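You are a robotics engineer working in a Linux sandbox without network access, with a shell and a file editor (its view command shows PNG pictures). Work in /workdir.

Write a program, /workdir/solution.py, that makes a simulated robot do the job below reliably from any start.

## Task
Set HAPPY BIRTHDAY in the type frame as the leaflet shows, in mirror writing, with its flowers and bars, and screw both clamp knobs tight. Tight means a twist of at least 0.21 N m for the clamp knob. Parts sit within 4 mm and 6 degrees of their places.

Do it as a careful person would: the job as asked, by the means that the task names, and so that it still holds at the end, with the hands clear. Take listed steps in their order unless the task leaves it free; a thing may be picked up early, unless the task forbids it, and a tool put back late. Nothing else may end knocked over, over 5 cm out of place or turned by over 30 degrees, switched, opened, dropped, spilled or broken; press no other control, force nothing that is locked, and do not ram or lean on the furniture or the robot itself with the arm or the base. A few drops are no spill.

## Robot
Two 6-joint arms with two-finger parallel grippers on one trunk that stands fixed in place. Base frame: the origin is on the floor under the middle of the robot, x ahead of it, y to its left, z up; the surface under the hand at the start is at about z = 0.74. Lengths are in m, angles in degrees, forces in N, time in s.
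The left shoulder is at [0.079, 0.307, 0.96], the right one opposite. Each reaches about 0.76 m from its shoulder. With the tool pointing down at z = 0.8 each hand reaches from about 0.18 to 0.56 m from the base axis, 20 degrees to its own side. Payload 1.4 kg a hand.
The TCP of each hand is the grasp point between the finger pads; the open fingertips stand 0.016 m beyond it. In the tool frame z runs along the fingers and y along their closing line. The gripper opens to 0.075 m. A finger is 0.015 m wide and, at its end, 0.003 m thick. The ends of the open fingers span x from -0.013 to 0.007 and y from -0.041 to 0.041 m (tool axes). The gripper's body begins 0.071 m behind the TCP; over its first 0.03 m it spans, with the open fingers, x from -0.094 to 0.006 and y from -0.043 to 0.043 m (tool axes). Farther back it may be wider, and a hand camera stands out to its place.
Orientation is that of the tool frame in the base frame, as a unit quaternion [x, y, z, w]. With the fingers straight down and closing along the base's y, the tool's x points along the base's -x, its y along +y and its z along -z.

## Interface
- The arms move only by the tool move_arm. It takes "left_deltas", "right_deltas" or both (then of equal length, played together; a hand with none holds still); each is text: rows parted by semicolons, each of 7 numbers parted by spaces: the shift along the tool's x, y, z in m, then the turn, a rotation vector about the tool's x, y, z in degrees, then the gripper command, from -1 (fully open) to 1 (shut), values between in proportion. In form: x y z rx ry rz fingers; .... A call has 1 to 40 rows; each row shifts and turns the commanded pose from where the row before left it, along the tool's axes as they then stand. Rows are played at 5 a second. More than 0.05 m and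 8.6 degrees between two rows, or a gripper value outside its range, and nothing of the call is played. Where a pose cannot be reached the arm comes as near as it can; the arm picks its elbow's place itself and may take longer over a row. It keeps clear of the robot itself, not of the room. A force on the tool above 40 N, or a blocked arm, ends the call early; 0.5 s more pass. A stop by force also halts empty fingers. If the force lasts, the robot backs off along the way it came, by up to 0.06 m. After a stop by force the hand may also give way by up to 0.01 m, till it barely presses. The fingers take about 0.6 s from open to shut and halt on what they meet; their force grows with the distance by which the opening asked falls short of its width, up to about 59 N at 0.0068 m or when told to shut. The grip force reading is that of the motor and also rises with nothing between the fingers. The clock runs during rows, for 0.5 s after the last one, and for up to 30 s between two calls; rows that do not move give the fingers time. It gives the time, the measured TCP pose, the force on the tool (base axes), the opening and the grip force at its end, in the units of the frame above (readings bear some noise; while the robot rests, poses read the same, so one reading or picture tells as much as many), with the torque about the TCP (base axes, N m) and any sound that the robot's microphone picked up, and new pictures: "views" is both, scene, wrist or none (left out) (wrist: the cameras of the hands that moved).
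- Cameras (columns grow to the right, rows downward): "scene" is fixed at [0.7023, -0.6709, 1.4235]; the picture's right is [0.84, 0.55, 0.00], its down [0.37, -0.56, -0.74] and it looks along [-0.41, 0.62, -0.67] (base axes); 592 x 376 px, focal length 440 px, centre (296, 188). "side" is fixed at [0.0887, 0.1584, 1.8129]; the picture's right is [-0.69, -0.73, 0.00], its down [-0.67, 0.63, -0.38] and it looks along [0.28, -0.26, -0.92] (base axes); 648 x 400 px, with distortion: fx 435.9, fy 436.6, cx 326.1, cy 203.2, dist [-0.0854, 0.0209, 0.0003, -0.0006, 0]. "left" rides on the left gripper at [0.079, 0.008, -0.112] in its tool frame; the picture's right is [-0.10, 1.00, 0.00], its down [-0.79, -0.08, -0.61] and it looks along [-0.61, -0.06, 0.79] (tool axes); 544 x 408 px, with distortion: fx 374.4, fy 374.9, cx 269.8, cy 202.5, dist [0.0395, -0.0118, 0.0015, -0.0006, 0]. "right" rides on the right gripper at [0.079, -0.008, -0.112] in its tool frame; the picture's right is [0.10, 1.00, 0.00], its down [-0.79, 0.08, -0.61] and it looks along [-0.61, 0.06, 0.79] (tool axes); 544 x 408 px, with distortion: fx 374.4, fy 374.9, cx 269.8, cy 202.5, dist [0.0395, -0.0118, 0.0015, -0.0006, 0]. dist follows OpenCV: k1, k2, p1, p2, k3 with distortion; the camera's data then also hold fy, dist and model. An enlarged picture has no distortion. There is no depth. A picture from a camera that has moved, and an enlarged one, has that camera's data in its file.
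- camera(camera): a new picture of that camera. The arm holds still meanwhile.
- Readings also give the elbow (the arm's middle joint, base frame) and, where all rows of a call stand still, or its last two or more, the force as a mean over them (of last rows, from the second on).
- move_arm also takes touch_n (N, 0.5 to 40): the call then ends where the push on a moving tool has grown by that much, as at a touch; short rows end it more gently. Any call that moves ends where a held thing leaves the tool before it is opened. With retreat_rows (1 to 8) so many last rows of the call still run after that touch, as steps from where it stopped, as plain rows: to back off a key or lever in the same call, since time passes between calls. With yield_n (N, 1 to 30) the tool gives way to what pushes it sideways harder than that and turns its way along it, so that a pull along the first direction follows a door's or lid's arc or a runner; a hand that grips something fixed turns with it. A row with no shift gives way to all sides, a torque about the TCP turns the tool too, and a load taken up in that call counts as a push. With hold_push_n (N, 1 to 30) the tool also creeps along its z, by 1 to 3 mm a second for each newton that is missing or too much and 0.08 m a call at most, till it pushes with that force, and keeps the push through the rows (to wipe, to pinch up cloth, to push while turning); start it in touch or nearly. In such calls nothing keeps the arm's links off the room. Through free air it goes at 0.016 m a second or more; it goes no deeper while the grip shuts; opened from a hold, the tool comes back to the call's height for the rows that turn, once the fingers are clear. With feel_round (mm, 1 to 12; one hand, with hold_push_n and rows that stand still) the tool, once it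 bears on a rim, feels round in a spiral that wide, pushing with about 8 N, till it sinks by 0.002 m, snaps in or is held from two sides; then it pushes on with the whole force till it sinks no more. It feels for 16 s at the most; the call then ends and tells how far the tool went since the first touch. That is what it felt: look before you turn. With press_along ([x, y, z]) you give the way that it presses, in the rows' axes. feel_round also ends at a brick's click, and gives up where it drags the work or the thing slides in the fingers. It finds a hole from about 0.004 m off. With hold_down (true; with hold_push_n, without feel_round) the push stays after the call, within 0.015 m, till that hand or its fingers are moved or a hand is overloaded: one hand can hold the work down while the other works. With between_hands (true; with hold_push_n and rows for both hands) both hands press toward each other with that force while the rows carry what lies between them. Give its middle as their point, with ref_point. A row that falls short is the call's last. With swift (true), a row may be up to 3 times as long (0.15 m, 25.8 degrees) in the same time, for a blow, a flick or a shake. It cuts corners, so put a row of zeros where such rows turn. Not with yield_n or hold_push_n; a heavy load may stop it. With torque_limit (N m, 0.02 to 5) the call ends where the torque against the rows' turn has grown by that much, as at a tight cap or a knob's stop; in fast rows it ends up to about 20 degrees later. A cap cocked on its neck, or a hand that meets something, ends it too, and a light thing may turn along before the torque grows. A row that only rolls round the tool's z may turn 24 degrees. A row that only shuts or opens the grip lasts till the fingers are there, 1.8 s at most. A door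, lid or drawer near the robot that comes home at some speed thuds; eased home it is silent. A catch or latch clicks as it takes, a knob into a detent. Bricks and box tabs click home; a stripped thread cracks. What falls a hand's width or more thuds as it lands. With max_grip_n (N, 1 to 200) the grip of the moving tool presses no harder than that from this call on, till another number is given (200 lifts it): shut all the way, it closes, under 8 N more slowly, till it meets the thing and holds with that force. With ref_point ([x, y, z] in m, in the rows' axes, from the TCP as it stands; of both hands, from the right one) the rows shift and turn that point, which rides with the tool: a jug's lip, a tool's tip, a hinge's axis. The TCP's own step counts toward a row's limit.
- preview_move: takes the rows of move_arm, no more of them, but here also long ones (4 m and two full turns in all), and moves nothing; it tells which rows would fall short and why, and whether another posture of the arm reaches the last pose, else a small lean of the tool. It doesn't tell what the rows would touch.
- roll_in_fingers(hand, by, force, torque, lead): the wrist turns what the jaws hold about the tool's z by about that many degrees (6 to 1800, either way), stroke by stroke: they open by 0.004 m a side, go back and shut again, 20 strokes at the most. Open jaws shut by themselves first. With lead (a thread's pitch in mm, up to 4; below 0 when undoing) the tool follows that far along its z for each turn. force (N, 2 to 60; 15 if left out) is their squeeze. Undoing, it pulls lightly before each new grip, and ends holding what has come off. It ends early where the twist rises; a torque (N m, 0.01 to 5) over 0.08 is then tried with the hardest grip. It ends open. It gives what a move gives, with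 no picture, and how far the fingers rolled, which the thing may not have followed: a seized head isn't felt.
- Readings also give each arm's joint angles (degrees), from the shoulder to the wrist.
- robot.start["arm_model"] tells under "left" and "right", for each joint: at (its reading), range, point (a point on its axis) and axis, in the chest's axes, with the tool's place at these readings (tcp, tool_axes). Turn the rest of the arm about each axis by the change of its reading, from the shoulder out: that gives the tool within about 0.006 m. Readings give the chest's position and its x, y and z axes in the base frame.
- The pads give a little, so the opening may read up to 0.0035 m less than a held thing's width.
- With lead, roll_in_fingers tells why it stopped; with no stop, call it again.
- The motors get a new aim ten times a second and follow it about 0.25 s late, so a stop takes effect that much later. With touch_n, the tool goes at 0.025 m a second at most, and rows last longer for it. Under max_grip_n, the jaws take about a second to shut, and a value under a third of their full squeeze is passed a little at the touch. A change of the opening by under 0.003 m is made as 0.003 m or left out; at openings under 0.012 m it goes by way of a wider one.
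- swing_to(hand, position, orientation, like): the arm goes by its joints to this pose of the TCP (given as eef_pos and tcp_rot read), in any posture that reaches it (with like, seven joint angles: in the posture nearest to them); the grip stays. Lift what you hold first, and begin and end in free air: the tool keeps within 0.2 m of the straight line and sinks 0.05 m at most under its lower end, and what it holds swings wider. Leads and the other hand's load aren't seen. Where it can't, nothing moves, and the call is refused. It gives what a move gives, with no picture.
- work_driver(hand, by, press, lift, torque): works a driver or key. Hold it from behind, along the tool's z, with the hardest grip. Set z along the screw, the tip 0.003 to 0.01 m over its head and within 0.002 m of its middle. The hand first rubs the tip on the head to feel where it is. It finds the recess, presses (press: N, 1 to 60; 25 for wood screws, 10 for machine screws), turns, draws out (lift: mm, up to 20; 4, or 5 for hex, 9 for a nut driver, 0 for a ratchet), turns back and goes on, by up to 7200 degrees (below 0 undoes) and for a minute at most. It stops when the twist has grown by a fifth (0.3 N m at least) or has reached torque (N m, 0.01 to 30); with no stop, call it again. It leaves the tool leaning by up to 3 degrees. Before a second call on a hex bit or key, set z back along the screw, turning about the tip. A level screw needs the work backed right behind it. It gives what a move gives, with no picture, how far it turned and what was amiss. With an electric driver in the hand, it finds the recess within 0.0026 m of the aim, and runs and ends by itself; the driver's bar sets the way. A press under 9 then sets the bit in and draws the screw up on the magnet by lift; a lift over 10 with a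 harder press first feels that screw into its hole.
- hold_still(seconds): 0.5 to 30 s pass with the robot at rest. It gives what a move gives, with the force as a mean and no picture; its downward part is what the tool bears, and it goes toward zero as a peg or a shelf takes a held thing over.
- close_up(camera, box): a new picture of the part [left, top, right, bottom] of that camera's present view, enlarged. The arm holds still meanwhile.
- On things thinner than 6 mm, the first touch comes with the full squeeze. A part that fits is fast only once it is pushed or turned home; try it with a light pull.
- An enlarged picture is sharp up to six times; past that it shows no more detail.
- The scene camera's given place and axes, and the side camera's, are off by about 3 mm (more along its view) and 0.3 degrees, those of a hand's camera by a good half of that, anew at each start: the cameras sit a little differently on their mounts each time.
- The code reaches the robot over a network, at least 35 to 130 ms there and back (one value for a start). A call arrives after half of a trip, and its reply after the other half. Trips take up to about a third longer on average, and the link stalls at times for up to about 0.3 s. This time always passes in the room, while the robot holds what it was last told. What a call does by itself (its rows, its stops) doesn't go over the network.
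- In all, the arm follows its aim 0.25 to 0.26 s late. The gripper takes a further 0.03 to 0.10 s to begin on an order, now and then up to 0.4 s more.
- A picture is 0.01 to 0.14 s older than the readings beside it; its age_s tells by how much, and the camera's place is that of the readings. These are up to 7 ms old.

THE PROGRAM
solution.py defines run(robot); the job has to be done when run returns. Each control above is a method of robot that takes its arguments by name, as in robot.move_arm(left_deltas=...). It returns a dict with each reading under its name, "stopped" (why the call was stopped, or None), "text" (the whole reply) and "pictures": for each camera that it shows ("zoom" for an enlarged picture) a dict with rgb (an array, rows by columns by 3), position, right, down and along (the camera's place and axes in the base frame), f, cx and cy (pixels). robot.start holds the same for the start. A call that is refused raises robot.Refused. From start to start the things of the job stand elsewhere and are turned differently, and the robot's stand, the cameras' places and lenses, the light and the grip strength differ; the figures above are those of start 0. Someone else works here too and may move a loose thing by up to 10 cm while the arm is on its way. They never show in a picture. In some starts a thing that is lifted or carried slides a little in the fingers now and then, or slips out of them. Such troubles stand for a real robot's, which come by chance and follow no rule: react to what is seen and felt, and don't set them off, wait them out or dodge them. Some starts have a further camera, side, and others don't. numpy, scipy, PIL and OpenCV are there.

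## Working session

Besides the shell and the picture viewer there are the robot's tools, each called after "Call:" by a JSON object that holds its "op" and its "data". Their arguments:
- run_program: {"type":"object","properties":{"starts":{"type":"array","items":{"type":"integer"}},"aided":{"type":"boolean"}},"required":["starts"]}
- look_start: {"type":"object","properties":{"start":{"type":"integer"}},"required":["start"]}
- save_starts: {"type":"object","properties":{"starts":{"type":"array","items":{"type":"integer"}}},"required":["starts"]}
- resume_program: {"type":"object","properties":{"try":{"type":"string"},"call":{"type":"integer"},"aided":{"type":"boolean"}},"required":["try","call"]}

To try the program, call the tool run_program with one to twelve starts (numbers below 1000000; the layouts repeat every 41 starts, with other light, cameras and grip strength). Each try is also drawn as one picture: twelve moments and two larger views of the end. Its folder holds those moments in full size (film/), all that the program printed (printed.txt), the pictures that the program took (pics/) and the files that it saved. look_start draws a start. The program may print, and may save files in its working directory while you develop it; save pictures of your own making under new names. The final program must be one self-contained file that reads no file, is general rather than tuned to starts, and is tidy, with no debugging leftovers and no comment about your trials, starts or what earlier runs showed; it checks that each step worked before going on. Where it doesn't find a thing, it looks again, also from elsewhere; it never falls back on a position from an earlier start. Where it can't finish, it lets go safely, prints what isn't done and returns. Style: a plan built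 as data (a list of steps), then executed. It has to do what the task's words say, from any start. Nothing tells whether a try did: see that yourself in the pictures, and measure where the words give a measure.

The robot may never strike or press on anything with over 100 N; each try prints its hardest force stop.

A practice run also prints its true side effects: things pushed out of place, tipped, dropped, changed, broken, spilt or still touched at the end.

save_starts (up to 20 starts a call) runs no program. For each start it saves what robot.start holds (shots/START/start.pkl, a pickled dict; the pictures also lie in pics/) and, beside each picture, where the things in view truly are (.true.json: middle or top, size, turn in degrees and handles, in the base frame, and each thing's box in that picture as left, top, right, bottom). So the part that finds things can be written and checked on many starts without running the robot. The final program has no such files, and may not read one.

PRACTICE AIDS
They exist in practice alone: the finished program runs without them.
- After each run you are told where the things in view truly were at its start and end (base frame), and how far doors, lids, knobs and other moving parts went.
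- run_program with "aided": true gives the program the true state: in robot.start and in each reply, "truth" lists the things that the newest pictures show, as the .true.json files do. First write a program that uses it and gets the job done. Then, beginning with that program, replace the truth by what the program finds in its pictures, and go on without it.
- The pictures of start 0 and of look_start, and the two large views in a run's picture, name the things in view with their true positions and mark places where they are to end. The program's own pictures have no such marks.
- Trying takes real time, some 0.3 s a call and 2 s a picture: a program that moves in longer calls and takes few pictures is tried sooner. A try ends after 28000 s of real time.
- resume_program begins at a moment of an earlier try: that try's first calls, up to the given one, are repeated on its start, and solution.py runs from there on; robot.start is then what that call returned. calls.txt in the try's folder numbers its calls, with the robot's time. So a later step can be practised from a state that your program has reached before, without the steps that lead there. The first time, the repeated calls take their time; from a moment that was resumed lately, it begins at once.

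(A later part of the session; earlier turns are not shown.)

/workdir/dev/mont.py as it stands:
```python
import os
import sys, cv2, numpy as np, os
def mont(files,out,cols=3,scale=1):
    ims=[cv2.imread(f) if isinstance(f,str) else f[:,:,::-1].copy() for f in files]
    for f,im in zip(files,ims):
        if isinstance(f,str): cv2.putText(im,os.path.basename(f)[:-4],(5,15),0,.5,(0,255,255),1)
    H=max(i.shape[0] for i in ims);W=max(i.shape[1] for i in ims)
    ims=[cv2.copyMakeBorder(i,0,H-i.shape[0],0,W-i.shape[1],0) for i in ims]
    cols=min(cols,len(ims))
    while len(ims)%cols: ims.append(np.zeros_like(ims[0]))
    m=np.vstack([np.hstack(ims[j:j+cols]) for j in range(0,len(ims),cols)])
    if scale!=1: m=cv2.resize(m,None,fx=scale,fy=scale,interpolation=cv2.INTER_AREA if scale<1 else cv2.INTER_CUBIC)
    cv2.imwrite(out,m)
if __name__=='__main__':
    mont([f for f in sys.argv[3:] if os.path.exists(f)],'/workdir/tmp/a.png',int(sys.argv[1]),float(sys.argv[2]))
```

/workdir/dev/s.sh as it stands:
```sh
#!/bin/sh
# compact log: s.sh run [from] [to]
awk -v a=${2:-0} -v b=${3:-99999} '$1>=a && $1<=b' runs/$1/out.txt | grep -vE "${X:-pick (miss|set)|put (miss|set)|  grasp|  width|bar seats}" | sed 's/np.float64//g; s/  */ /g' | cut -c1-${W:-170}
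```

View /workdir/runs/041_start51/film.png

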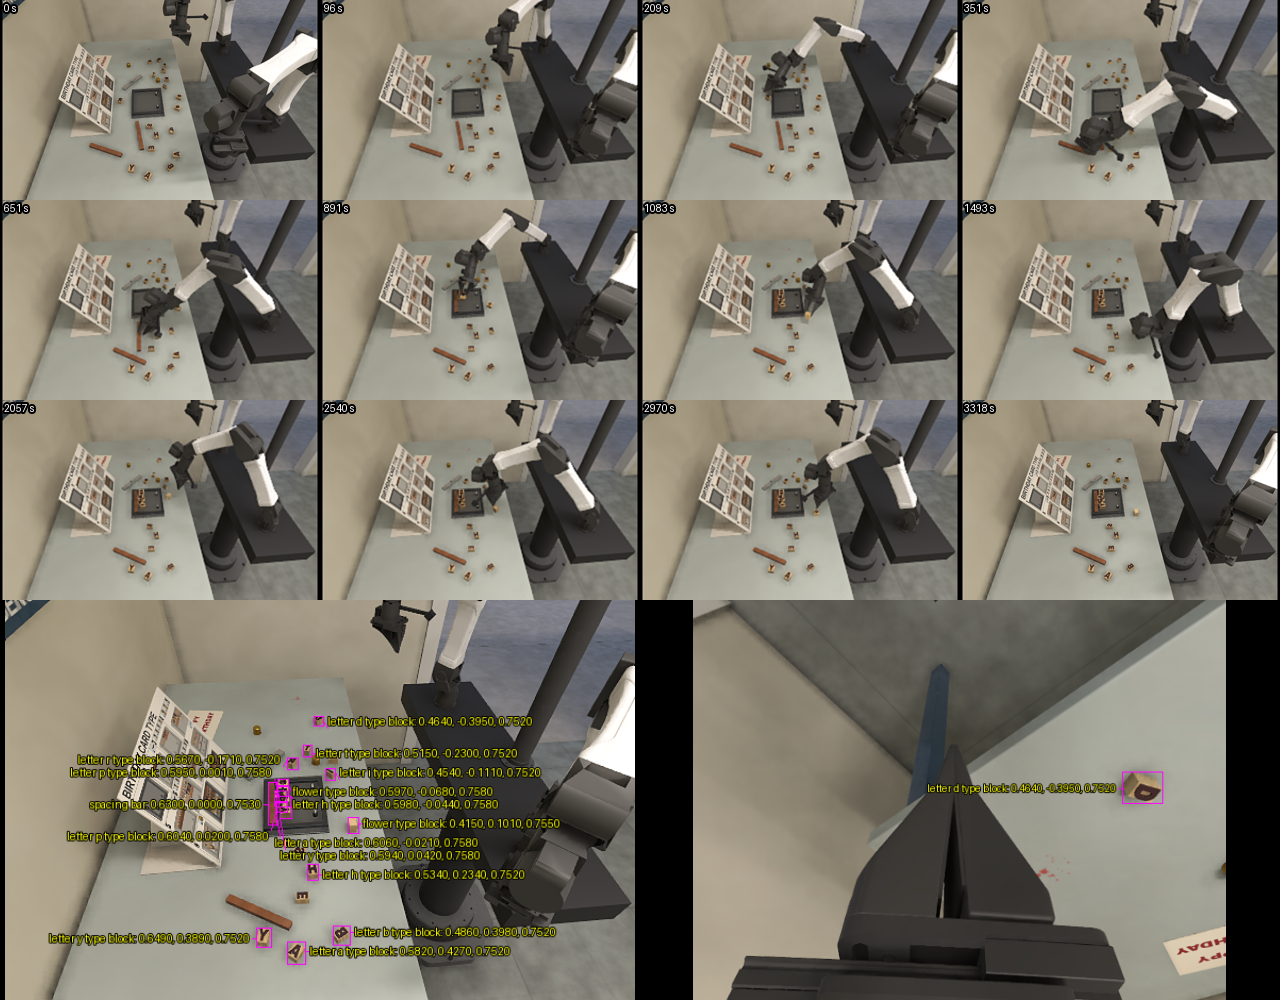

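```bash
cd /workdir; X="  locate|pick (miss|set)|put (miss|set)|bar seats" W=200 sh dev/s.sh 041_start51 530 800
```

```text
 531 999 grasp [(array([ 0.2, -0.2, 0. , 0. , -0.5, -0.1]), 0.48), (array([ 0.5, -0.4, -1.1, 0.1, -2. , -0.2]), 0.53)]
 532 1002 put down [-2.1 6.1 1.1 0.3 -0.5 0.5]
 537 1008 lies True [-0.8 1.6 0. 0. -0. 0.4]
 537 1008 == set * of *HAPPY*
 537 1008 move * left cost 2.5 direct [0.411 0.065] [-7.134 0. 25.256] [ 0.5 0. -0.866] 0.0479
 542 1021 TROUBLE set * of *HAPPY* the * is not where it was 
 545 1023 scan {'*': 1} 16
 547 1026 move * left cost 2.0 direct [0.45 0.04] [-7.134 0. 25.256] [ 0.5 0. -0.866] 0.0479
 552 1034 width 0.029 0.0299 49.9
 554 1036 grasp [(array([ 0.2, 0. , -0.1, -0. , 0. , 0. ]), 0.85), (array([ 0.4, 0.1, -0.4, -0.1, 0.1, 0.1]), 0.85)]
 555 1042 STOPPED move_arm stopped in row 22 (left hand): the held thing left the tool; the commanded pose is now the measured one
 555 1042 TROUBLE set * of *HAPPY* the * slipped from the fingers 
 565 1062 located * False [0.526 0.071 0.768] [ 0.08 0.01 -1. ] 119 ([((1.2), False, [0.1, 0.0, -1.0]), ((1.2), False, [-0.1, -0.0, -1.0]), ((1.12), False, [0.1, -0.0, 1.0]), ((1.12), False, [-0.1, 0.
 565 1062 righting ((26.5), 'left', 1.0816000000000001, array([ 0.65, 0.44, -0.61]), array([ 0., 1., -0.]), array([ 0., 1., -0.]))
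 570 1074 width 0.0264 0.027 50.6
 572 1076 grasp [(array([-0.1, -0. , 0.2, 0. , 0.8, -0. ]), 0.95), (array([ 0. , 0. , 0.1, 0.1, 1.2, -0.2]), 0.95)]
 572 1076 lay down * 25.5 [0.47 0.141] [ 0. 1. -0.] [ 0. 1. -0.]
 574 1083 grasp [(array([ 0.1, -0.1, 0.2, 0. , 0.6, -0. ]), 0.95), (array([ 0.5, -0. , -0.4, 0.1, 1. , -0.1]), 0.95)]
 576 1086 grasp [(array([ 0.1, -0.1, 0.2, 0. , 0.6, -0.1]), 0.95), (array([ 0.5, -0. , -0.4, 0.1, 1.1, -0.1]), 0.95)]
 578 1090 put down [-0.2 0.5 1.6 -0.1 -0.3 0. ]
 582 1094 lies True [ 0.2 1.4 -0. 0.1 -0.1 1. ]
 590 1112 located * True [0.475 0.151 0.755] [-0. 1. -0.] 151 ([((1.23), True, [-0.0, 1.0, -0.0]), ((1.23), True, [0.0, -1.0, -0.0]), ((1.22), True, [-0.0, 1.0, -0.0]), ((1.22), True, [0.0, -1.0, -0.0
 590 1112 righting ((2.9), 'left', 0.31360000000000005, array([-0.23, -0.41, -0.88]), array([-0., 0., 1.]), array([-0. , 0.21, 0.98]))
 596 1123 width 0.0264 0.027 49.6
 598 1125 grasp [(array([ 0.4, -0. , -0. , 0. , -0.2, -0. ]), 0.83), (array([ 0.9, -0. , -1.2, 0.1, -0.8, -0.1]), 0.88)]
 598 1125 lay down * 1.5 [0.5 0.15] [-0. 0. 1.] [-0. 0.21 0.98]
 600 1132 grasp [(array([ 0.4, -0. , 0.1, 0. , -0.2, -0. ]), 0.83), (array([ 0.4, -0. , 0. , 0. , -0.4, -0.1]), 0.83)]
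 602 1134 grasp [(array([ 0.3, -0. , 0.2, 0. , -0.2, -0. ]), 0.56), (array([-0.1, -0. , 1.2, 0.1, 0.2, -0.1]), 0.56)]
 603 1137 put down [-0. -0.8 4.3 -0.3 0.1 -0. ]
 607 1141 lies True [-0.1 1.4 0. -0. -0. -0.1]
 615 1160 located * True [0.5 0.148 0.753] [ 0. 0. -1.] -90 ([((1.3), True, [0.0, 0.0, -1.0]), ((1.3), True, [-0.0, -0.0, -1.0])], 1204)
 615 1160 righting ((26.6), 'left', 0.31360000000000005, array([-0. , -0.47, -0.88]), array([-0., -1., -0.]), array([-0. , -0.98, -0.21]))
 620 1175 width 0.0264 0.027 49.8
 622 1177 grasp [(array([ 0.2, -0. , -0.1, 0. , -0. , -0. ]), 0.95), (array([ 0.4, 0. , -0.5, 0.1, 1.3, -0.1]), 0.95)]
 622 1177 lay down * 26.4 [0.49 0.15] [-0. -1. -0.] [-0. -0.98 -0.21]
 624 1183 grasp [(array([-0. , -0. , 0.2, 0. , 0.1, -0. ]), 0.95), (array([-0.4, -0. , 0.7, 0.1, 2.1, -0.1]), 0.95)]
 626 1186 grasp [(array([-0. , -0. , 0.1, 0. , 0.1, -0. ]), 0.75), (array([ 2.5, 0.2, -5.4, -0. , -6.8, -0. ]), 0.65)]
 630 1191 put down [ 0.4 -0. 1.4 -0.2 -0.3 -0. ]
 634 1196 lies True [-1.7 0.2 -0.1 0. -0. 0.2]
 644 1231 located * True [0.499 0.15 0.755] [-0. 1. 0.] 90 ([((1.28), True, [-0.0, 1.0, 0.0]), ((1.28), True, [-0.0, 1.0, 0.0]), ((1.28), True, [0.0, -1.0, 0.0]), ((1.28), True, [0.0, -1.0, 0.0]), ((1
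 644 1231 righting ((25.2), 'left', 0.09, array([ 0. , -0.26, -0.97]), array([ 0., 1., -0.]), array([ 0., 1., -0.]))
 649 1244 width 0.0223 0.0227 49.8
 651 1246 grasp [(array([-0.2, 1.3, 0. , -0.1, -0.1, 0.1]), 0.93), (array([-0.3, 1.3, 0.2, -0.2, -0.1, 0.1]), 0.93)]
 651 1246 lay down * 25.3 [0.49 0.15] [ 0. 1. -0.] [ 0. 1. -0.]
 653 1248 grasp [(array([-0.2, 1.4, 0. , -0.1, -0.1, 0.1]), 0.93), (array([-0.3, 1.4, 0.2, -0.3, -0.1, 0.1]), 0.93)]
 655 1251 grasp [(array([-0. , 1.4, -0.1, -0. , 0.1, 0.1]), 0.93), (array([ 0. , 1.4, -0.2, -0.1, 0.2, 0.2]), 0.93)]
 656 1253 put down [-1.6 -0.2 1.8 -0.2 0.5 0. ]
 660 1257 lies True [-1.5 -0.3 0. -0. -0. 0.1]
 668 1276 located * True [0.498 0.15 0.755] [0. 1. 0.] 90 ([((1.27), True, [0.0, 1.0, 0.0]), ((1.27), True, [-0.0, -1.0, 0.0]), ((1.26), True, [0.0, 1.0, 0.0]), ((1.26), True, [-0.0, -1.0, 0.0]), ((1.
 668 1276 righting ((25.2), 'left', 0.09, array([ 0. , -0.26, -0.97]), array([ 0., 1., -0.]), array([ 0., 1., -0.]))
 673 1292 width 0.0223 0.0227 50.1
 675 1294 grasp [(array([0. , 1.2, 0.1, 0. , 0.3, 0.1]), 0.95), (array([-0. , 1.2, 0.2, 0. , 0.5, 0.1]), 0.95)]
 675 1294 lay down * 25.3 [0.49 0.15] [ 0. 1. -0.] [ 0. 1. -0.]
 677 1296 grasp [(array([-0. , 1.2, 0.1, -0. , 0.3, 0.1]), 0.95), (array([-0.1, 1.3, 0.2, -0. , 0.5, 0.1]), 0.95)]
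 679 1299 grasp [(array([ 0. , 1.3, -0. , -0. , 0.2, 0.1]), 0.95), (array([ 0.1, 1.3, -0.1, -0.1, 0.3, 0.1]), 0.95)]
 680 1301 put down [-0.6 -0.1 1.3 0. -0. -0. ]
 684 1306 lies True [-0.6 -0.2 0. 0. -0. 0.5]
 692 1322 located * True [0.499 0.15 0.755] [ 0. 1. -0.] 90 ([((1.24), True, [0.0, 1.0, -0.0]), ((1.24), True, [0.0, 1.0, -0.0]), ((1.24), True, [0.0, 1.0, -0.0]), ((1.24), True, [-0.0, -1.0, -0.0]), 
 692 1322 righting ((25.1), 'left', 0.09, array([ 0. , -0.26, -0.97]), array([ 0., 1., -0.]), array([ 0., 1., -0.]))
 697 1336 width 0.0223 0.0227 49.9
 699 1338 grasp [(array([-0.1, 1.3, -0.1, -0. , -0.1, 0. ]), 0.97), (array([-0. , 1.3, -0.2, -0.1, -0.1, 0.1]), 0.97)]
 699 1338 lay down * 25.4 [0.459 0.12 ] [0. 1. 0.] [0. 1. 0.]
 701 1346 grasp [(array([-0. , 1.3, -0.2, -0.1, -0.3, 0.1]), 0.97), (array([ 0.3, 1.3, -0.8, -0.1, -0.6, 0.1]), 0.97)]
 703 1349 grasp [(array([ 0. , 1.4, -0.3, -0. , -0.3, 0.1]), 0.97), (array([ 0.4, 1.4, -1. , -0.1, -0.6, 0.1]), 0.97)]
 704 1351 put down [ 0.9 -0.9 2.5 -0. -0.5 -0.1]
 708 1355 lies True [ 1. -0.6 0. -0. -0. -2.2]
 716 1375 located * True [0.451 0.125 0.755] [ 0. 1. -0.] 59 ([((1.27), True, [0.0, 1.0, -0.0]), ((1.27), True, [-0.0, -1.0, -0.0]), ((1.25), True, [-0.0, 1.0, -0.0]), ((1.25), True, [-0.0, 1.0, -0.0]
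 716 1375 righting ((25.1), 'left', 0.0, array([-0., 0., -1.]), array([-0., 1., -0.]), array([-0., 1., -0.]))
 721 1385 width 0.0223 0.0227 49.4
 723 1388 grasp [(array([ 0.1, 1.2, 0.2, 0. , -0.1, 0.1]), 1.0), (array([-0.1, 1.2, 0.7, 0.1, -0. , 0.1]), 1.0)]
 723 1388 lay down * 25.4 [0.441 0.18 ] [-0. 1. -0.] [-0. 1. -0.]
 725 1390 grasp [(array([ 0.1, 1.1, 0.2, 0. , -0.1, 0. ]), 0.97), (array([-0.1, 1.1, 0.8, 0. , -0.1, 0.1]), 0.97)]
 727 1393 grasp [(array([ 0.2, 1.2, 0.2, 0. , -0.1, 0.1]), 0.97), (array([0.1, 1.2, 0.4, 0.1, 0. , 0.1]), 0.97)]
 728 1395 put down [ 0.6 -0.1 1.9 0.1 0.2 -0. ]
 732 1400 lies True [ 0.5 -0.4 0. -0. 0. 0.3]
 740 1418 located * True [0.449 0.175 0.755] [-0. 1. -0.] -120 ([((1.24), True, [-0.0, 1.0, -0.0]), ((1.24), True, [-0.0, 1.0, -0.0]), ((1.24), True, [0.0, -1.0, -0.0]), ((1.24), True, [0.0, -1.0, -0.
 740 1418 righting ((1.9), 'left', 0.6400000000000001, array([ 0.56, -0.32, -0.77]), array([-0., 0., 1.]), array([-0. , 0.21, 0.98]))
 746 1432 width 0.0264 0.027 50.4
 748 1434 grasp [(array([-0.2, 0.1, -0. , 0.1, 0.5, -0.1]), 0.85), (array([-0.2, 0.1, 0.1, 0.2, 0.8, -0.1]), 0.86)]
 748 1434 lay down * 1.5 [0.45 0.225] [0. 0. 1.] [0. 0.21 0.98]
 750 1439 grasp [(array([-0.2, 0.1, 0.1, 0.1, 0.7, -0. ]), 0.84), (array([-0.1, 0.1, 0.3, 0.1, 1.1, -0.1]), 0.85)]
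 752 1442 grasp [(array([-0.1, 0.1, 0. , 0.1, 0.7, -0.1]), 0.85), (array([ 0. , 0.1, 0.1, 0.2, 1.1, -0.1]), 0.85)]
 754 1446 put down [ 0.3 0.4 1.7 0.1 -0.1 0.1]
 758 1450 lies True [ 1.9 2.7 -0. 0.1 -0. -0.4]
 758 1450 TROUBLE set * of *HAPPY* the * does not come upright 
 768 1468 located * True [0.451 0.227 0.752] [-0. 0. -1.] 45 ([((1.24), True, [-0.0, 0.0, -1.0]), ((1.12), True, [0.0, -0.0, 1.0]), ((1.12), True, [-0.0, 0.0, 1.0]), ((0.82), True, [0.0, 1.0, -0.0]), 
 768 1468 righting ((26.6), 'left', 0.31360000000000005, array([ 0.23, 0.41, -0.88]), array([-0., -1., -0.]), array([-0. , -0.98, -0.21]))
 773 1482 width 0.0264 0.027 50.2
 775 1484 grasp [(array([ 0.2, 0.1, 0.4, 0. , -0.1, 0. ]), 0.95), (array([-0.3, 0. , 1.3, -0. , 1.3, 0. ]), 0.95)]
 775 1484 lay down * 26.4 [0.445 0.234] [ 0. -1. -0.] [ 0. -0.98 -0.21]
 777 1489 grasp [(array([ 0.2, 0.2, 0.2, 0. , -0.1, 0. ]), 0.65), (array([-0.5, 0.1, 1.6, 0. , 2.9, 0. ]), 0.9)]
 779 1492 grasp [(array([-0.4, -0.1, 0. , -0. , 0.1, 0.1]), 0.82), (array([-1.2, -0.2, 1.4, -0. , 0.5, 0.1]), 0.88)]
 781 1495 put down [ 0.1 -0.5 0.3 -0.1 -0. -0.1]
 785 1500 lies True [-1.2 0.8 -0.1 -0. -0. -0. ]
 793 1521 located * True [0.449 0.225 0.755] [-0. 1. 0.] 29 ([((1.24), True, [-0.0, 1.0, 0.0]), ((1.24), True, [0.0, -1.0, 0.0]), ((1.21), True, [0.0, 1.0, -0.0]), ((1.21), True, [0.0, 1.0, -0.0]), ((
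 793 1521 righting ((25.1), 'left', 0.0, array([-0., -0., -1.]), array([ 0., 1., -0.]), array([ 0., 1., -0.]))
 798 1534 width 0.0264 0.027 50.3
 800 1536 grasp [(array([ 0.2, 0.1, -0.1, -0. , -0.2, -0. ]), 1.0), (array([ 0.6, 0.2, -0.6, -0. , -0.6, -0. ]), 1.0)]
 800 1536 lay down * 25.3 [0.45 0.215] [0. 1. 0.] [0. 1. 0.]
```

```bash
cd /workdir; cat src/b_shapes.py
```

```text
# ---------------------------------------------------------------- shapes

WARM, INK, ANY, NONE = range(4)
DEPTH, WOOD, RELIEF = 29.9 * MM, 20.4 * MM, 22.7 * MM
WIDTH = dict(zip('*HAPYBIRTDSEN', np.array([27, 22, 24, 19, 23, 20, 12, 21.4, 18, 21, 19.5, 18.5, 23.4]) * MM))
GLYPHS = {
    'H': '-9.7,-12.5 -3.5,-12.5 -3.5,-3.2 3.5,-3.2 3.5,-12.5 9.7,-12.5 9.7,12.5 3.5,12.5 3.5,3.3 -3.5,3.3 -3.5,12.5 -9.7,12.5',
    'A': '-10.8,-12.5 -4.4,-12.5 -3.5,-9.1 3.5,-9.1 4.4,-12.5 10.8,-12.5 3.7,12.5 -3.7,12.5|0,5.5 2.2,-3.3 -2.2,-3.3',
    'P': '-8.2,4 -7.5,-.5 -5.6,-3.2 -2.6,-4.4 2.1,-4.4 2.1,-12.5 8.2,-12.5 8.2,12.5 -2.6,12.5 -5.6,11.3 -7.5,8.6'
         '|2.1,6.6 2.1,1.4 -1,1.4 -2.1,4 -1,6.6',
    'Y': '-3,-12.5 3,-12.5 3,-2.6 10.1,12.5 3.6,12.5 0,4.4 -3.6,12.5 -10.1,12.5 -3,-2.6',
    'B': '-5.5,.6 -8,-2 -8.7,-5.5 -7.7,-9.9 -4.2,-12.5 8.7,-12.5 8.7,12.5 -3.6,12.5 -7.4,10 -8.3,6 -7.6,2.7'
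         '|2.7,7 2.7,2.8 -1.4,2.8 -2.2,4.9 -1.4,7|2.7,-2.5 2.7,-6.6 -1.9,-6.6 -2.8,-4.5 -1.9,-2.5',
    'I': '-3.1,-12.5 3.1,-12.5 3.1,12.5 -3.1,12.5',
    'R': '-9.2,-12.5 -2.5,-12.5 .6,-3.6 3.1,-3.6 3.1,-12.5 9.2,-12.5 9.2,12.5 -3.2,12.5 -6.5,11 -8.5,7.6 -8.8,3.5 -7.6,-.1 -5.5,-2.7'
         '|3.1,6.4 3.1,2.3 -1.6,2.3 -2.7,4.3 -1.6,6.4',
    'T': '-2.6,-12.5 2.6,-12.5 2.6,6 7.7,6 7.7,12.5 -7.7,12.5 -7.7,6 -2.6,6',
    'D': '-9.2,0 -8.6,-5 -6.8,-9.1 -3.7,-11.6 1,-12.5 9.2,-12.5 9.2,12.5 1,12.5 -3.7,11.6 -6.8,9.1 -8.6,5'
         '|3,6.5 3,-6.5 0,-6.4 -2.1,-4.7 -2.8,0 -2.1,4.7 0,6.4',
    'S': '0,12.5 -4,11.8 -7,9.5 -8.3,3.9 -3,3.9 -2,6.4 1,6.7 2.2,5 1,3.9 -5,1.6 -7.4,-1 -8.1,-5 -6.9,-9.5 -4,-11.8 0,-12.5 '
         '3.8,-11.8 6.8,-9.3 7.9,-4.4 2.6,-4.4 1.4,-6.9 -1.6,-6.9 -2.3,-5.1 -.8,-4 5,-2.1 7.7,.6 8.3,4.5 6.9,9.6 4,11.9',
    'E': '8,-12.5 8,12.5 -7.7,12.5 -7.7,6.4 2.2,6.4 2.2,3.1 -6.2,3.1 -6.2,-2.8 2.2,-2.8 2.2,-6.4 -8,-6.4 -8,-12.5',
    'N': '-10.3,-12.5 -4.4,-12.5 4.2,.5 4.2,-12.5 10.3,-12.5 10.3,12.5 4.4,12.5 -4.2,-.5 -4.2,12.5 -10.3,12.5',
}
TWO_WAYS = {'*', 'H', 'I', 'S', 'N', 'bar', 'clamp'}
LONG = ('bar', 'clamp')
BAR = np.array([162, 18, 15]) * MM
CLAMP, HANDLE = np.array([162, 23.5, 14.8]) * MM, np.array([23.7, 11.7, 14]) * MM
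KNOB_RADIUS, KNOB_HEAD, KNOB_TOP, FLANGE_RADIUS, FLANGE_TOP = np.array([12.5, 12, 22.7, 13.9, 1.5]) * MM
INSIDE = np.array([74.4, 81.9]) * MM
BED, RAIL, RAIL_TOP, POST_TOP, STUD_TOP = np.array([5.7, 12.4, 15.2, 18.9, 31]) * MM
STUDS = np.array([[-55.2, -50], [-55.2, 50]]) * MM
LEAFLET, LEAFLET_LEAN = np.array([0.42, 0.297]), 30 * DEG


def rectangle(length, width, centre=(0, 0)):
    return np.array([[-1, -1], [1, -1], [1, 1], [-1, 1]]) * [length / 2, width / 2] + centre


def circle(radius, centre=(0, 0), n=16):
    t = np.arange(n) * 2 * np.pi / n
    return np.c_[np.cos(t), np.sin(t)] * radius / np.cos(np.pi / n) + centre


def glyph(kind):
    """Outlines of a block's raised mirror letter, each with the ink on its left."""
    if kind == '*':
        petal = (circle(0.95, n=10) * [3.9, 2.25] + [7.7, 0]) * MM
        return [petal @ rot(k * np.pi / 4 * Z)[:2, :2] for k in range(8)]
    loops = [np.array([p.split(',') for p in text.split()], np.float32) for text in GLYPHS[kind].split('|')]
    return [p[::1 if (cv2.contourArea(p, True) > 0) == (k == 0) else -1].astype(float) * MM for k, p in enumerate(loops)]


def prism(outline, low, high):
    return np.array([[*p, z] for z in (low, high) for p in outline])


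def prism_edges(outline, low, high, look, step):
    """Rows of: point, stride, the normals of both faces, and how it looks as an outline and as a crease."""
    rows, crease = [], NONE if look == INK else ANY
    ahead = np.roll(outline, -1, 0) - outline
    outward = unit(np.c_[ahead[:, 1], -ahead[:, 0], 0 * ahead[:, 0]])
    for i, (a, side, normal) in enumerate(zip(outline, ahead, outward)):
        lines = [([*a, z], [*side, 0], up, crease) for z, up in ((low, -Z), (high, Z))]
        if look != INK:
            lines.append(([*a, low], (high - low) * Z, outward[i - 1], crease if len(outline) == 4 else NONE))
        for start, span, other, inner in lines:
            n = max(1, round(np.linalg.norm(span) / step))
            stride = np.array(span) / n
            rows += [[*(start + stride * (k + 0.5)), *stride, *other, *normal, look, inner] for k in range(n)]
    return np.array(rows)


class Solids:
    """Convex bodies, each as the planes of its faces."""

    def __init__(self, bodies):
        self.bodies = list(bodies)
        self.planes = np.vstack(self.bodies + [np.zeros((0, 4))])
        self.starts = np.cumsum([0] + [len(b) for b in self.bodies])[:-1]

    @staticmethod
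    def around(*corner_sets):
        return Solids(np.unique(ConvexHull(c).equations.round(7), axis=0) for c in corner_sets)

    @staticmethod
    def join(many):
        return Solids(b for solids in many for b in solids.bodies)

    def at(self, T):
        M = inv(T)
        return Solids(b @ M for b in self.bodies)

    def gap(self, points):
        """How far each point is from the nearest body; below zero inside."""
        if not self.bodies:
            return np.ones(len(points))
        return np.maximum.reduceat(points @ self.planes[:, :3].T + self.planes[:, 3], self.starts, 1).min(1)

    def hide(self, points, eye, grow):
        """Which points are hidden from the eye."""
        if not self.bodies:
            return np.zeros(len(points), bool)
        out = points @ self.planes[:, :3].T + self.planes[:, 3] - grow
        rate = (eye - points) @ self.planes[:, :3].T + 1e-12
        enter = np.maximum.reduceat(np.where(rate < 0, -out / rate, 0), self.starts, 1)
        leave = np.minimum.reduceat(np.where(rate > 0, -out / rate, 1), self.starts, 1)
        return (leave > np.maximum(enter, 0)).any(1)


class Shape:
    def __init__(self, prisms, look, step, letter=(), inner=()):
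        self.hulls = [prism(*p) for p in (*prisms, *inner)]
        self.letter = [prism(loop, z, z)[:len(loop)] for z in (WOOD, RELIEF) for loop in letter]
        self.solids = Solids.around(*self.hulls)
        self.corners = np.vstack(self.hulls)
        self.radius = np.linalg.norm(self.corners, axis=1).max()
        self.middle = (self.corners.min(0) + self.corners.max(0)) / 2
        self.edges = np.vstack([prism_edges(*p, look, step) for p in prisms] + [prism_edges(loop, WOOD, RELIEF, INK, step) for loop in letter])


def frame_prisms():
    (x, y), r = INSIDE, RAIL
    parts = [(rectangle(2 * (x + r), 222.4 * MM), 0, BED)]
    for s, stud in zip((-1, 1), STUDS):
        parts += [(rectangle(r, 2 * (y + r), (s * (x + r / 2), 0)), BED, RAIL_TOP),
                  (rectangle(2 * x, r, (0, s * (y + r / 2))), BED, RAIL_TOP),
                  (circle(6.9 * MM, stud, 10), BED, POST_TOP), (circle(2.3 * MM, stud, 6), POST_TOP, STUD_TOP)]
    return parts


SHAPES = {kind: Shape([(rectangle(width, DEPTH), 0, WOOD)], WARM, 3 * MM, glyph(kind)) for kind, width in WIDTH.items()}
SHAPES['bar'] = Shape([(rectangle(*BAR[:2]), 0, BAR[2])], WARM, 4 * MM)
SHAPES['clamp'] = Shape([(rectangle(*CLAMP[:2]), 0, CLAMP[2]), (rectangle(*HANDLE[:2]), CLAMP[2], CLAMP[2] + HANDLE[2])], ANY, 4 * MM)
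SHAPES['knob'] = Shape([(circle(FLANGE_RADIUS), 0, FLANGE_TOP), (circle(KNOB_RADIUS), KNOB_HEAD, KNOB_TOP)], WARM, 4 * MM,
                       inner=[(circle(6.5 * MM, n=8), FLANGE_TOP, KNOB_HEAD)])
SHAPES['frame'] = Shape(frame_prisms(), ANY, 8 * MM)
EASEL = Solids.around(np.array([[x, y, z] for y in np.array([-1, 1]) * (LEAFLET[0] / 2 + 0.005) for x, z in
                                ((-0.003, 0), (0.15, 0), (0.15, 0.265))]))


def lying(kind, R):
    """The pose in which a thing, turned by R, touches a level floor, with its middle over the origin."""
    shape = SHAPES[kind]
    return pose(R, -(R @ shape.middle) * [1, 1, 0] - (np.vstack([shape.corners, *shape.letter]) @ R[2]).min() * Z)


def attitudes(kind):
    """The ways in which a thing can lie: how many quarter turns from upright, and the turn."""
    quarters = [0 * X, X, -X, 2 * X] + [Y, -Y] * (kind in WIDTH)
    return [(int(abs(q).sum()) % (2 if kind == 'bar' else 4), rot(q * np.pi / 2)) for q in quarters]


FINGERTIP = 0.016
FINGER = np.array([[x, y, z] for z, back, thick in ((FINGERTIP, -.004, .003), (-.006, -.026, .007), (-.05, -.07, .03))
                   for x in (back, .006) for y in (0, thick)])


def outline_points(corners, step):
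    """Points on the edges of a convex body."""
    faces = np.unique(ConvexHull(corners).equations.round(7), axis=0)
    on = (abs(corners @ faces[:, :3].T + faces[:, 3]) < 1e-6).astype(int)
    return np.unique(np.vstack([np.linspace(corners[a], corners[b], int(np.linalg.norm(corners[a] - corners[b]) / step) + 2)
                                for a, b in np.argwhere(np.triu(on @ on.T, 1) >= 2)]).round(5), axis=0)


FINGER_POINTS = np.vstack([outline_points(FINGER[:8], 5 * MM), outline_points(FINGER[4:], 15 * MM)])
PALM = prism(rectangle(0.1, 0.094, (-0.044, 0)), -0.12, -0.069)
CAMERA_POINTS = outline_points(prism(rectangle(0.028, 0.03, (0.084, 0)), -0.135, -0.102), 0.02)
HAND_POINTS = np.vstack([outline_points(PALM, 0.025), CAMERA_POINTS, np.linspace([0.025, 0, -0.12], [0.05, 0, -0.12], 2),
                         prism(circle(0.04, (-0.044, 0), 8), -0.2, -0.14)])


def hand_points(*openings):
    return np.vstack([HAND_POINTS] + [(FINGER_POINTS + Y * w / 2) * [1, s, 1] for w in openings for s in (-1, 1)])


STAND_EDGE, STAND_HEIGHTS = 0.14, (0.8, 0.85)
SHY_POINTS = np.vstack([np.linspace(*ends, 4) for s in (-1, 1) for ends in (
    ([0, .022 * s, .009], [0, .04 * s, -.057]), ([0, .04 * s, -.057], [-.085, .045 * s, -.059]), ([.088, .008 * s, -.126], [0, 0, -.144]))])


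def stand_gap(tools):
    """How much nearer to the robot's plate and shoulders the arm would go from each of these tool poses."""
    x, y, z = np.moveaxis(tools[..., :3, :3] @ SHY_POINTS.T + tools[..., :3, 3:], -2, 0)
    ahead, off = x - STAND_EDGE, np.maximum(STAND_HEIGHTS[0] - z, z - STAND_HEIGHTS[1])
    plate = np.hypot(np.maximum(ahead, 0), np.maximum(off, 0)) + np.minimum(np.maximum(ahead, off), 0)
    return np.minimum(plate, np.hypot(x - 0.06, abs(y) - 0.3) - 0.052).min(-1) - 0.034


def raised(tools, lift):
    """Tool poses lifted; near the robot's plate also drawn away from it, along the fingers' faces."""
    tools = shift(lift * Z) @ tools
    away = unit(np.cross(tools[..., :3, 1], Z) + 1e-9)
    away *= np.sign(away[..., :1])
    tools[..., :3, 3] += away * np.clip((0.025 - stand_gap(tools)) * away[..., 0] * 1.5, 0, min(0.8 * lift, 0.03))[..., None]
    return tools


def hand_camera(side):
    u, _, w = np.linalg.svd([[-.0972 * side, -.787, -.6095], [.9953, -.0768 * side, -.06 * side], [0, -.6125, .7905]])
    return pose(u @ w, [0.0789, 0.008 * side, -0.1125])


HAND_CAMERA = {hand: hand_camera(side) for hand, side in SIDE.items()}
```

```bash
cd /workdir; grep -n "^def \|^class " src/c_vision.py; sed -n '/^class Witness/,$p' src/c_vision.py
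```

```text
3:def camera_pose(picture):
7:class View:
72:class Fit:
91:def seen_edges(view, shape, T, others):
107:def edge_profiles(view, edges, T, reach):
127:def nearest_peaks(strength, expected, width):
136:def fit_edges(view, shape, T, doubt, play, others):
165:def seek_ends(view, shape, fit, doubt, others, farthest):
180:def glyph_templates():
199:def summits(image, level, apart):
205:def tints(colour):
212:def find_small_things(view, wanted):
244:def read_letter(view, T):
270:def find_rectangles(view, z, outlines, turns, warm, wanted):
305:def find_leaflet(view, frame):
340:def sketch(view, kind, T):
356:class Witness:
393:def climb(score, T, middle, steps):
406:def check_edges(witnesses, kind, T, freedom):
420:def find_pose(witnesses, kind, centre, floor):
class Witness:
    """A view, and for each pixel and material, how much better that explains its colour than the known things do."""

    def __init__(self, view, things, easel):
        self.view, self.room = view, Solids.join(thing.solids for thing in things)
        light, red, yellow = tints(view.colour)
        misfit = (((np.dstack([np.log(light + 0.05), red, yellow])[:, :, None] - COLOURS[:, :3]) / COLOURS[:, 3:]) ** 2).sum(-1)
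        odds = (1 + misfit / 5) ** -4 / COLOURS[:, 3:].prod(1)
        self.chance = odds / odds.sum(-1, keepdims=True)
        expected = np.zeros(light.shape, np.uint8)
        for thing in sorted(things, key=lambda t: (t.kind != 'frame', -np.linalg.norm(t.middle - view.eye))):
            patch, where = sketch(view, thing.kind, thing.T)
            expected[where] = np.where(patch > 0, patch, expected[where])
        self.expected = expected[..., None] == np.arange(len(COLOURS))
        self.easel = easel

    def signs(self, kind, points):
        """How much of the picture round each point has the thing's colours with nothing known to account for them; nan if unseen."""
        view, materials = self.view, [MATERIAL[kind]] + [INKED] * (kind in WIDTH)
        near = cv2.dilate(self.expected[..., materials].astype(np.uint8), np.ones((5, 5))).reshape(*view.free.shape, -1)
        odd = cv2.GaussianBlur((self.chance[..., materials] * (1 - near)).sum(-1) * view.free, (0, 0), 5 * MM * view.f / (view.eye[2] - TABLE))
        beyond = view.on_plane(view.pixels(points), TABLE)
        shown = view.shows(points) & (view.detail(points) > 0.5) & ~self.easel.hide(beyond, view.eye, 0.008)
        return np.where(shown, view.sample(odd, view.pixels(points)), np.nan)

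    def gains(self, centre, radius):
        """What each material would gain at each pixel, per unit of area, for a thing of this size about centre."""
        view = self.view
        pixels = grid(*[np.arange(0, n, 2) for n in view.size[::-1]])[:, ::-1]
        points = view.on_plane(pixels, centre[2] + 4 * MM)
        clear = np.linalg.norm(points - centre, axis=1) < 2 * radius + 0.04
        clear[clear] = ~self.room.hide(points[clear], view.eye, -MM) & ~self.easel.hide(points[clear], view.eye, 0)
        clear = cv2.resize(clear.reshape(-1, view.size[0] // 2).astype(np.uint8), view.size) * view.free
        gains = (self.chance - (self.chance * self.expected).sum(-1, keepdims=True)) * clear[..., None] * (np.arange(len(COLOURS)) != BARE)
        return cv2.GaussianBlur(np.float32(gains * (np.linalg.norm(view.eye - centre) / view.f) ** 2), (0, 0), 0.8)


def climb(score, T, middle, steps):
    """Nudge a pose about its middle by ever smaller steps while that raises its score."""
    best = score(T)
    for size in (1, 0.5, 0.25, 0.12):
        before = -np.inf
        while best > before:
            before = best
            for step in [*steps, *-steps]:
                trial = nudge(T @ shift(middle), size * step) @ shift(-middle)
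                best, T = max((best, T), (score(trial), trial), key=lambda entry: entry[0])
    return best, T


def check_edges(witnesses, kind, T, freedom):
    """Slide a pose onto the edges in all the views; return the share of the edges that were found, and the pose."""
    shape, shares = SHAPES[kind], [0]
    for play in (7, 4, 2):
        doubt = spread(play / 2, play / 2 * MM / shape.radius / DEG) * np.maximum(freedom, 0.5 / play)
        fits = [fit_edges(w.view, shape, T, np.diag(doubt ** 2), play * MM, w.room) for w in witnesses]
        fits = [fit for fit in fits if fit is not None and fit.shown > 0.3]
        if fits:
            info = sum(fit.info * fit.share for fit in fits) + np.diag(np.maximum(doubt * freedom, 1e-6) ** -2)
            T = nudge(T, np.linalg.solve(info, sum(fit.info @ offset(T, fit.T) * fit.share for fit in fits)))
            shares = [fit.share for fit in fits]
    return sum(shares) / max(len(shares), 3), T


def find_pose(witnesses, kind, centre, floor):
    """The pose near centre that best explains the views and whether the thing lies flat on the floor in it; None if none does."""
    shape, room = SHAPES[kind], witnesses[-1].room
    room = Solids(body for body in room.bodies if (body @ [*centre, 1]).max() < 2 * shape.radius + 0.02)
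    gains, rim = [w.gains(centre, shape.radius) for w in witnesses], np.vstack([shape.edges[::5, :3], shape.middle])

    def score(T):
        points = apply(T, rim)
        sunk = max(0, -room.gap(points).min() - MM, TABLE - points[:, 2].min())
        patches = [(gain, *sketch(w.view, kind, T)) for w, gain in zip(witnesses, gains)]
        return np.mean([np.take_along_axis(gain[where], patch[..., None], 2).sum() for gain, patch, where in patches]) - 3 * sunk ** 2

    def climbed(poses, n, freedom):
        """The n best of these poses, each moved to where it is better still."""
        steps = np.diag(spread(4, min(14, 6 * MM / shape.radius / DEG)))[freedom > 0]
        return [climb(score, T, shape.middle, np.vstack([steps, *[[*T[:3, 0] * 0.02, 0, 0, 0]] * (kind in LONG)]))[1]
                for T in sorted(poses, key=score, reverse=True)[:n]]

    sliding, free, yaws = np.array([1, 1, 0, 0, 0, 1]), np.ones(6), np.arange(0, 360, 8 if kind in LONG else 20) * DEG
    poses = [T for _, R in attitudes(kind) for T in climbed([flat(*centre[:2], yaw, floor) @ lying(kind, R) for yaw in yaws], 3, sliding)]
    options = [(*check_edges(witnesses, kind, T, sliding), True) for T in poses]
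    if room.gap(centre[None])[0] < shape.radius + 5 * MM:
        poses = climbed([pose(R, centre - R @ shape.middle) for R in Rotation.random(600, random_state=0).as_matrix()], 8, free) + climbed(poses, 3, free)
        best = max(poses, key=score) @ shift(shape.middle)
        poses += climbed([best @ pose(R) @ shift(-shape.middle) for R in Rotation.create_group('O').as_matrix()], 5, free)
        options += [(*check_edges(witnesses, kind, T, free), False) for T in poses]
    options = [(score(T), share, T, lies_flat) for share, T, lies_flat in options if lies_flat or room.gap(apply(T, rim)).min() < 4 * MM]
    most = max(max(option[0] for option in options), 1e-4)
    options = [(share + 0.3 * gain / most + 0.05 * lies_flat, T, lies_flat) for gain, share, T, lies_flat in options if share > 0.58 and gain > 0]
    find_pose.note = sorted([(round(o[0], 2), o[2], o[1][2, :3].round(1).tolist()) for o in options], reverse=True)[:5], round(most * 1e6)
    return max(options, key=lambda option: option[0])[1:] if options else None
```

```bash
cd /workdir; ls runs/041_start51/o058[3-9].jpg runs/041_start51/o059*.jpg; python3 dev/mont.py 2 0.55 runs/041_start51/o058[3-9].jpg runs/041_start51/o0590.jpg; X="zzz" W=420 sh dev/s.sh 041_start51 555 2000 | grep located | cut -c1-330 | head -20
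```

```text
runs/041_start51/o0584.jpg
runs/041_start51/o0586.jpg
runs/041_start51/o0588.jpg
runs/041_start51/o0590.jpg
runs/041_start51/o0592.jpg
runs/041_start51/o0594.jpg
runs/041_start51/o0598.jpg
 565 1062 located * False [0.526 0.071 0.768] [ 0.08 0.01 -1. ] 119 ([((1.2), False, [0.1, 0.0, -1.0]), ((1.2), False, [-0.1, -0.0, -1.0]), ((1.12), False, [0.1, -0.0, 1.0]), ((1.12), False, [-0.1, 0.0, 1.0]), ((0.85), False, [0.1, -0.8, -0.6])], 978)
 590 1112 located * True [0.475 0.151 0.755] [-0. 1. -0.] 151 ([((1.23), True, [-0.0, 1.0, -0.0]), ((1.23), True, [0.0, -1.0, -0.0]), ((1.22), True, [-0.0, 1.0, -0.0]), ((1.22), True, [0.0, -1.0, -0.0]), ((1.16), True, [0.0, 1.0, -0.0])], 900)
 615 1160 located * True [0.5 0.148 0.753] [ 0. 0. -1.] -90 ([((1.3), True, [0.0, 0.0, -1.0]), ((1.3), True, [-0.0, -0.0, -1.0])], 1204)
 644 1231 located * True [0.499 0.15 0.755] [-0. 1. 0.] 90 ([((1.28), True, [-0.0, 1.0, 0.0]), ((1.28), True, [-0.0, 1.0, 0.0]), ((1.28), True, [0.0, -1.0, 0.0]), ((1.28), True, [0.0, -1.0, 0.0]), ((1.25), True, [0.0, 1.0, -0.0])], 955)
 668 1276 located * True [0.498 0.15 0.755] [0. 1. 0.] 90 ([((1.27), True, [0.0, 1.0, 0.0]), ((1.27), True, [-0.0, -1.0, 0.0]), ((1.26), True, [0.0, 1.0, 0.0]), ((1.26), True, [-0.0, -1.0, 0.0]), ((1.23), True, [-0.0, 1.0, -0.0])], 919)
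 692 1322 located * True [0.499 0.15 0.755] [ 0. 1. -0.] 90 ([((1.24), True, [0.0, 1.0, -0.0]), ((1.24), True, [0.0, 1.0, -0.0]), ((1.24), True, [0.0, 1.0, -0.0]), ((1.24), True, [-0.0, -1.0, -0.0]), ((1.24), True, [-0.0, -1.0, -0.0])], 930)
 716 1375 located * True [0.451 0.125 0.755] [ 0. 1. -0.] 59 ([((1.27), True, [0.0, 1.0, -0.0]), ((1.27), True, [-0.0, -1.0, -0.0]), ((1.25), True, [-0.0, 1.0, -0.0]), ((1.25), True, [-0.0, 1.0, -0.0]), ((1.25), True, [0.0, -1.0, -0.0])], 880)
 740 1418 located * True [0.449 0.175 0.755] [-0. 1. -0.] -120 ([((1.24), True, [-0.0, 1.0, -0.0]), ((1.24), True, [-0.0, 1.0, -0.0]), ((1.24), True, [0.0, -1.0, -0.0]), ((1.24), True, [0.0, -1.0, -0.0]), ((1.2), True, [0.0, 1.0, 0.0])], 968)
 768 1468 located * True [0.451 0.227 0.752] [-0. 0. -1.] 45 ([((1.24), True, [-0.0, 0.0, -1.0]), ((1.12), True, [0.0, -0.0, 1.0]), ((1.12), True, [-0.0, 0.0, 1.0]), ((0.82), True, [0.0, 1.0, -0.0]), ((0.82), True, [-0.0, -1.0, -0.0])], 1031)
 793 1521 located * True [0.449 0.225 0.755] [-0. 1. 0.] 29 ([((1.24), True, [-0.0, 1.0, 0.0]), ((1.24), True, [0.0, -1.0, 0.0]), ((1.21), True, [0.0, 1.0, -0.0]), ((1.21), True, [0.0, 1.0, -0.0]), ((1.21), True, [-0.0, -1.0, -0.0])], 899)
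 817 1571 located * True [0.45 0.226 0.755] [ 0. 1. -0.] 0 ([((1.29), True, [0.0, 1.0, -0.0]), ((1.29), True, [0.0, 1.0, -0.0]), ((1.29), True, [0.0, 1.0, -0.0]), ((1.29), True, [-0.0, -1.0, -0.0]), ((1.29), True, [-0.0, -1.0, -0.0])], 958)
 845 1625 located * True [0.455 0.229 0.752] [ 0. -0. -1.] 180 ([((1.2), True, [0.0, -0.0, -1.0]), ((1.2), True, [-0.0, 0.0, -1.0]), ((1.12), True, [-0.0, -0.0, 1.0]), ((1.12), True, [0.0, 0.0, 1.0]), ((0.89), True, [0.0, 0.0, -1.0])], 1003)
 870 1674 located * True [0.498 0.174 0.755] [-0. 1. -0.] 150 ([((1.22), True, [-0.0, 1.0, -0.0]), ((1.22), True, [0.0, -1.0, -0.0]), ((1.12), True, [0.0, 1.0, -0.0]), ((1.12), True, [0.0, 1.0, -0.0]), ((1.12), True, [-0.0, -1.0, -0.0])], 935)
 895 1721 located * True [0.5 0.176 0.752] [-0. -0. -1.] 162 ([((1.34), True, [-0.0, -0.0, -1.0]), ((1.34), True, [0.0, 0.0, -1.0]), ((0.9), True, [1.0, -0.0, -0.0]), ((0.9), True, [-1.0, 0.0, -0.0]), ((0.89), True, [1.0, -0.0, -0.0])], 1211)
 919 1773 located * True [0.499 0.148 0.755] [-0. 1. -0.] 120 ([((1.28), True, [-0.0, 1.0, -0.0]), ((1.28), True, [0.0, -1.0, -0.0]), ((1.27), True, [-0.0, 1.0, -0.0]), ((1.27), True, [-0.0, 1.0, -0.0]), ((1.27), True, [0.0, -1.0, -0.0])], 879)
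 943 1819 located * True [0.474 0.15 0.755] [ 0. 1. -0.] 0 ([((1.21), True, [0.0, 1.0, -0.0]), ((1.21), True, [-0.0, -1.0, -0.0]), ((1.17), True, [-0.0, 1.0, -0.0]), ((1.17), True, [-0.0, 1.0, -0.0]), ((1.17), True, [0.0, -1.0, -0.0])], 927)
 976 1889 located * True [ 0.428 -0.024 0.753] [-0. 0. -1.] 180 ([((1.32), True, [-0.0, 0.0, -1.0]), ((1.32), True, [0.0, -0.0, -1.0]), ((0.93), True, [0.0, 0.0, -1.0])], 1069)
1003 1950 located * True [ 0.423 -0.025 0.755] [ 0. 1. -0.] 58 ([((1.27), True, [0.0, 1.0, -0.0]), ((1.27), True, [0.0, 1.0, -0.0]), ((1.27), True, [-0.0, -1.0, -0.0]), ((1.27), True, [-0.0, -1.0, -0.0]), ((1.24), True, [-0.0, 1.0, -0.0])], 914)
1028 1998 located * True [0.425 0. 0.755] [ 0. 1. -0.] 60 ([((1.28), True, [0.0, 1.0, -0.0]), ((1.28), True, [0.0, 1.0, -0.0]), ((1.28), True, [0.0, 1.0, -0.0]), ((1.28), True, [-0.0, -1.0, -0.0]), ((1.28), True, [-0.0, -1.0, -0.0])], 957)
1058 2061 located * True [ 0.45 -0.026 0.755] [-0. -1. -0.] -121 ([((1.28), True, [0.0, 1.0, -0.0]), ((1.28), True, [0.0, 1.0, -0.0]), ((1.28), True, [-0.0, -1.0, -0.0]), ((1.28), True, [-0.0, -1.0, -0.0]), ((1.01), True, [-0.0, 1.0, 0.0])], 885)
```

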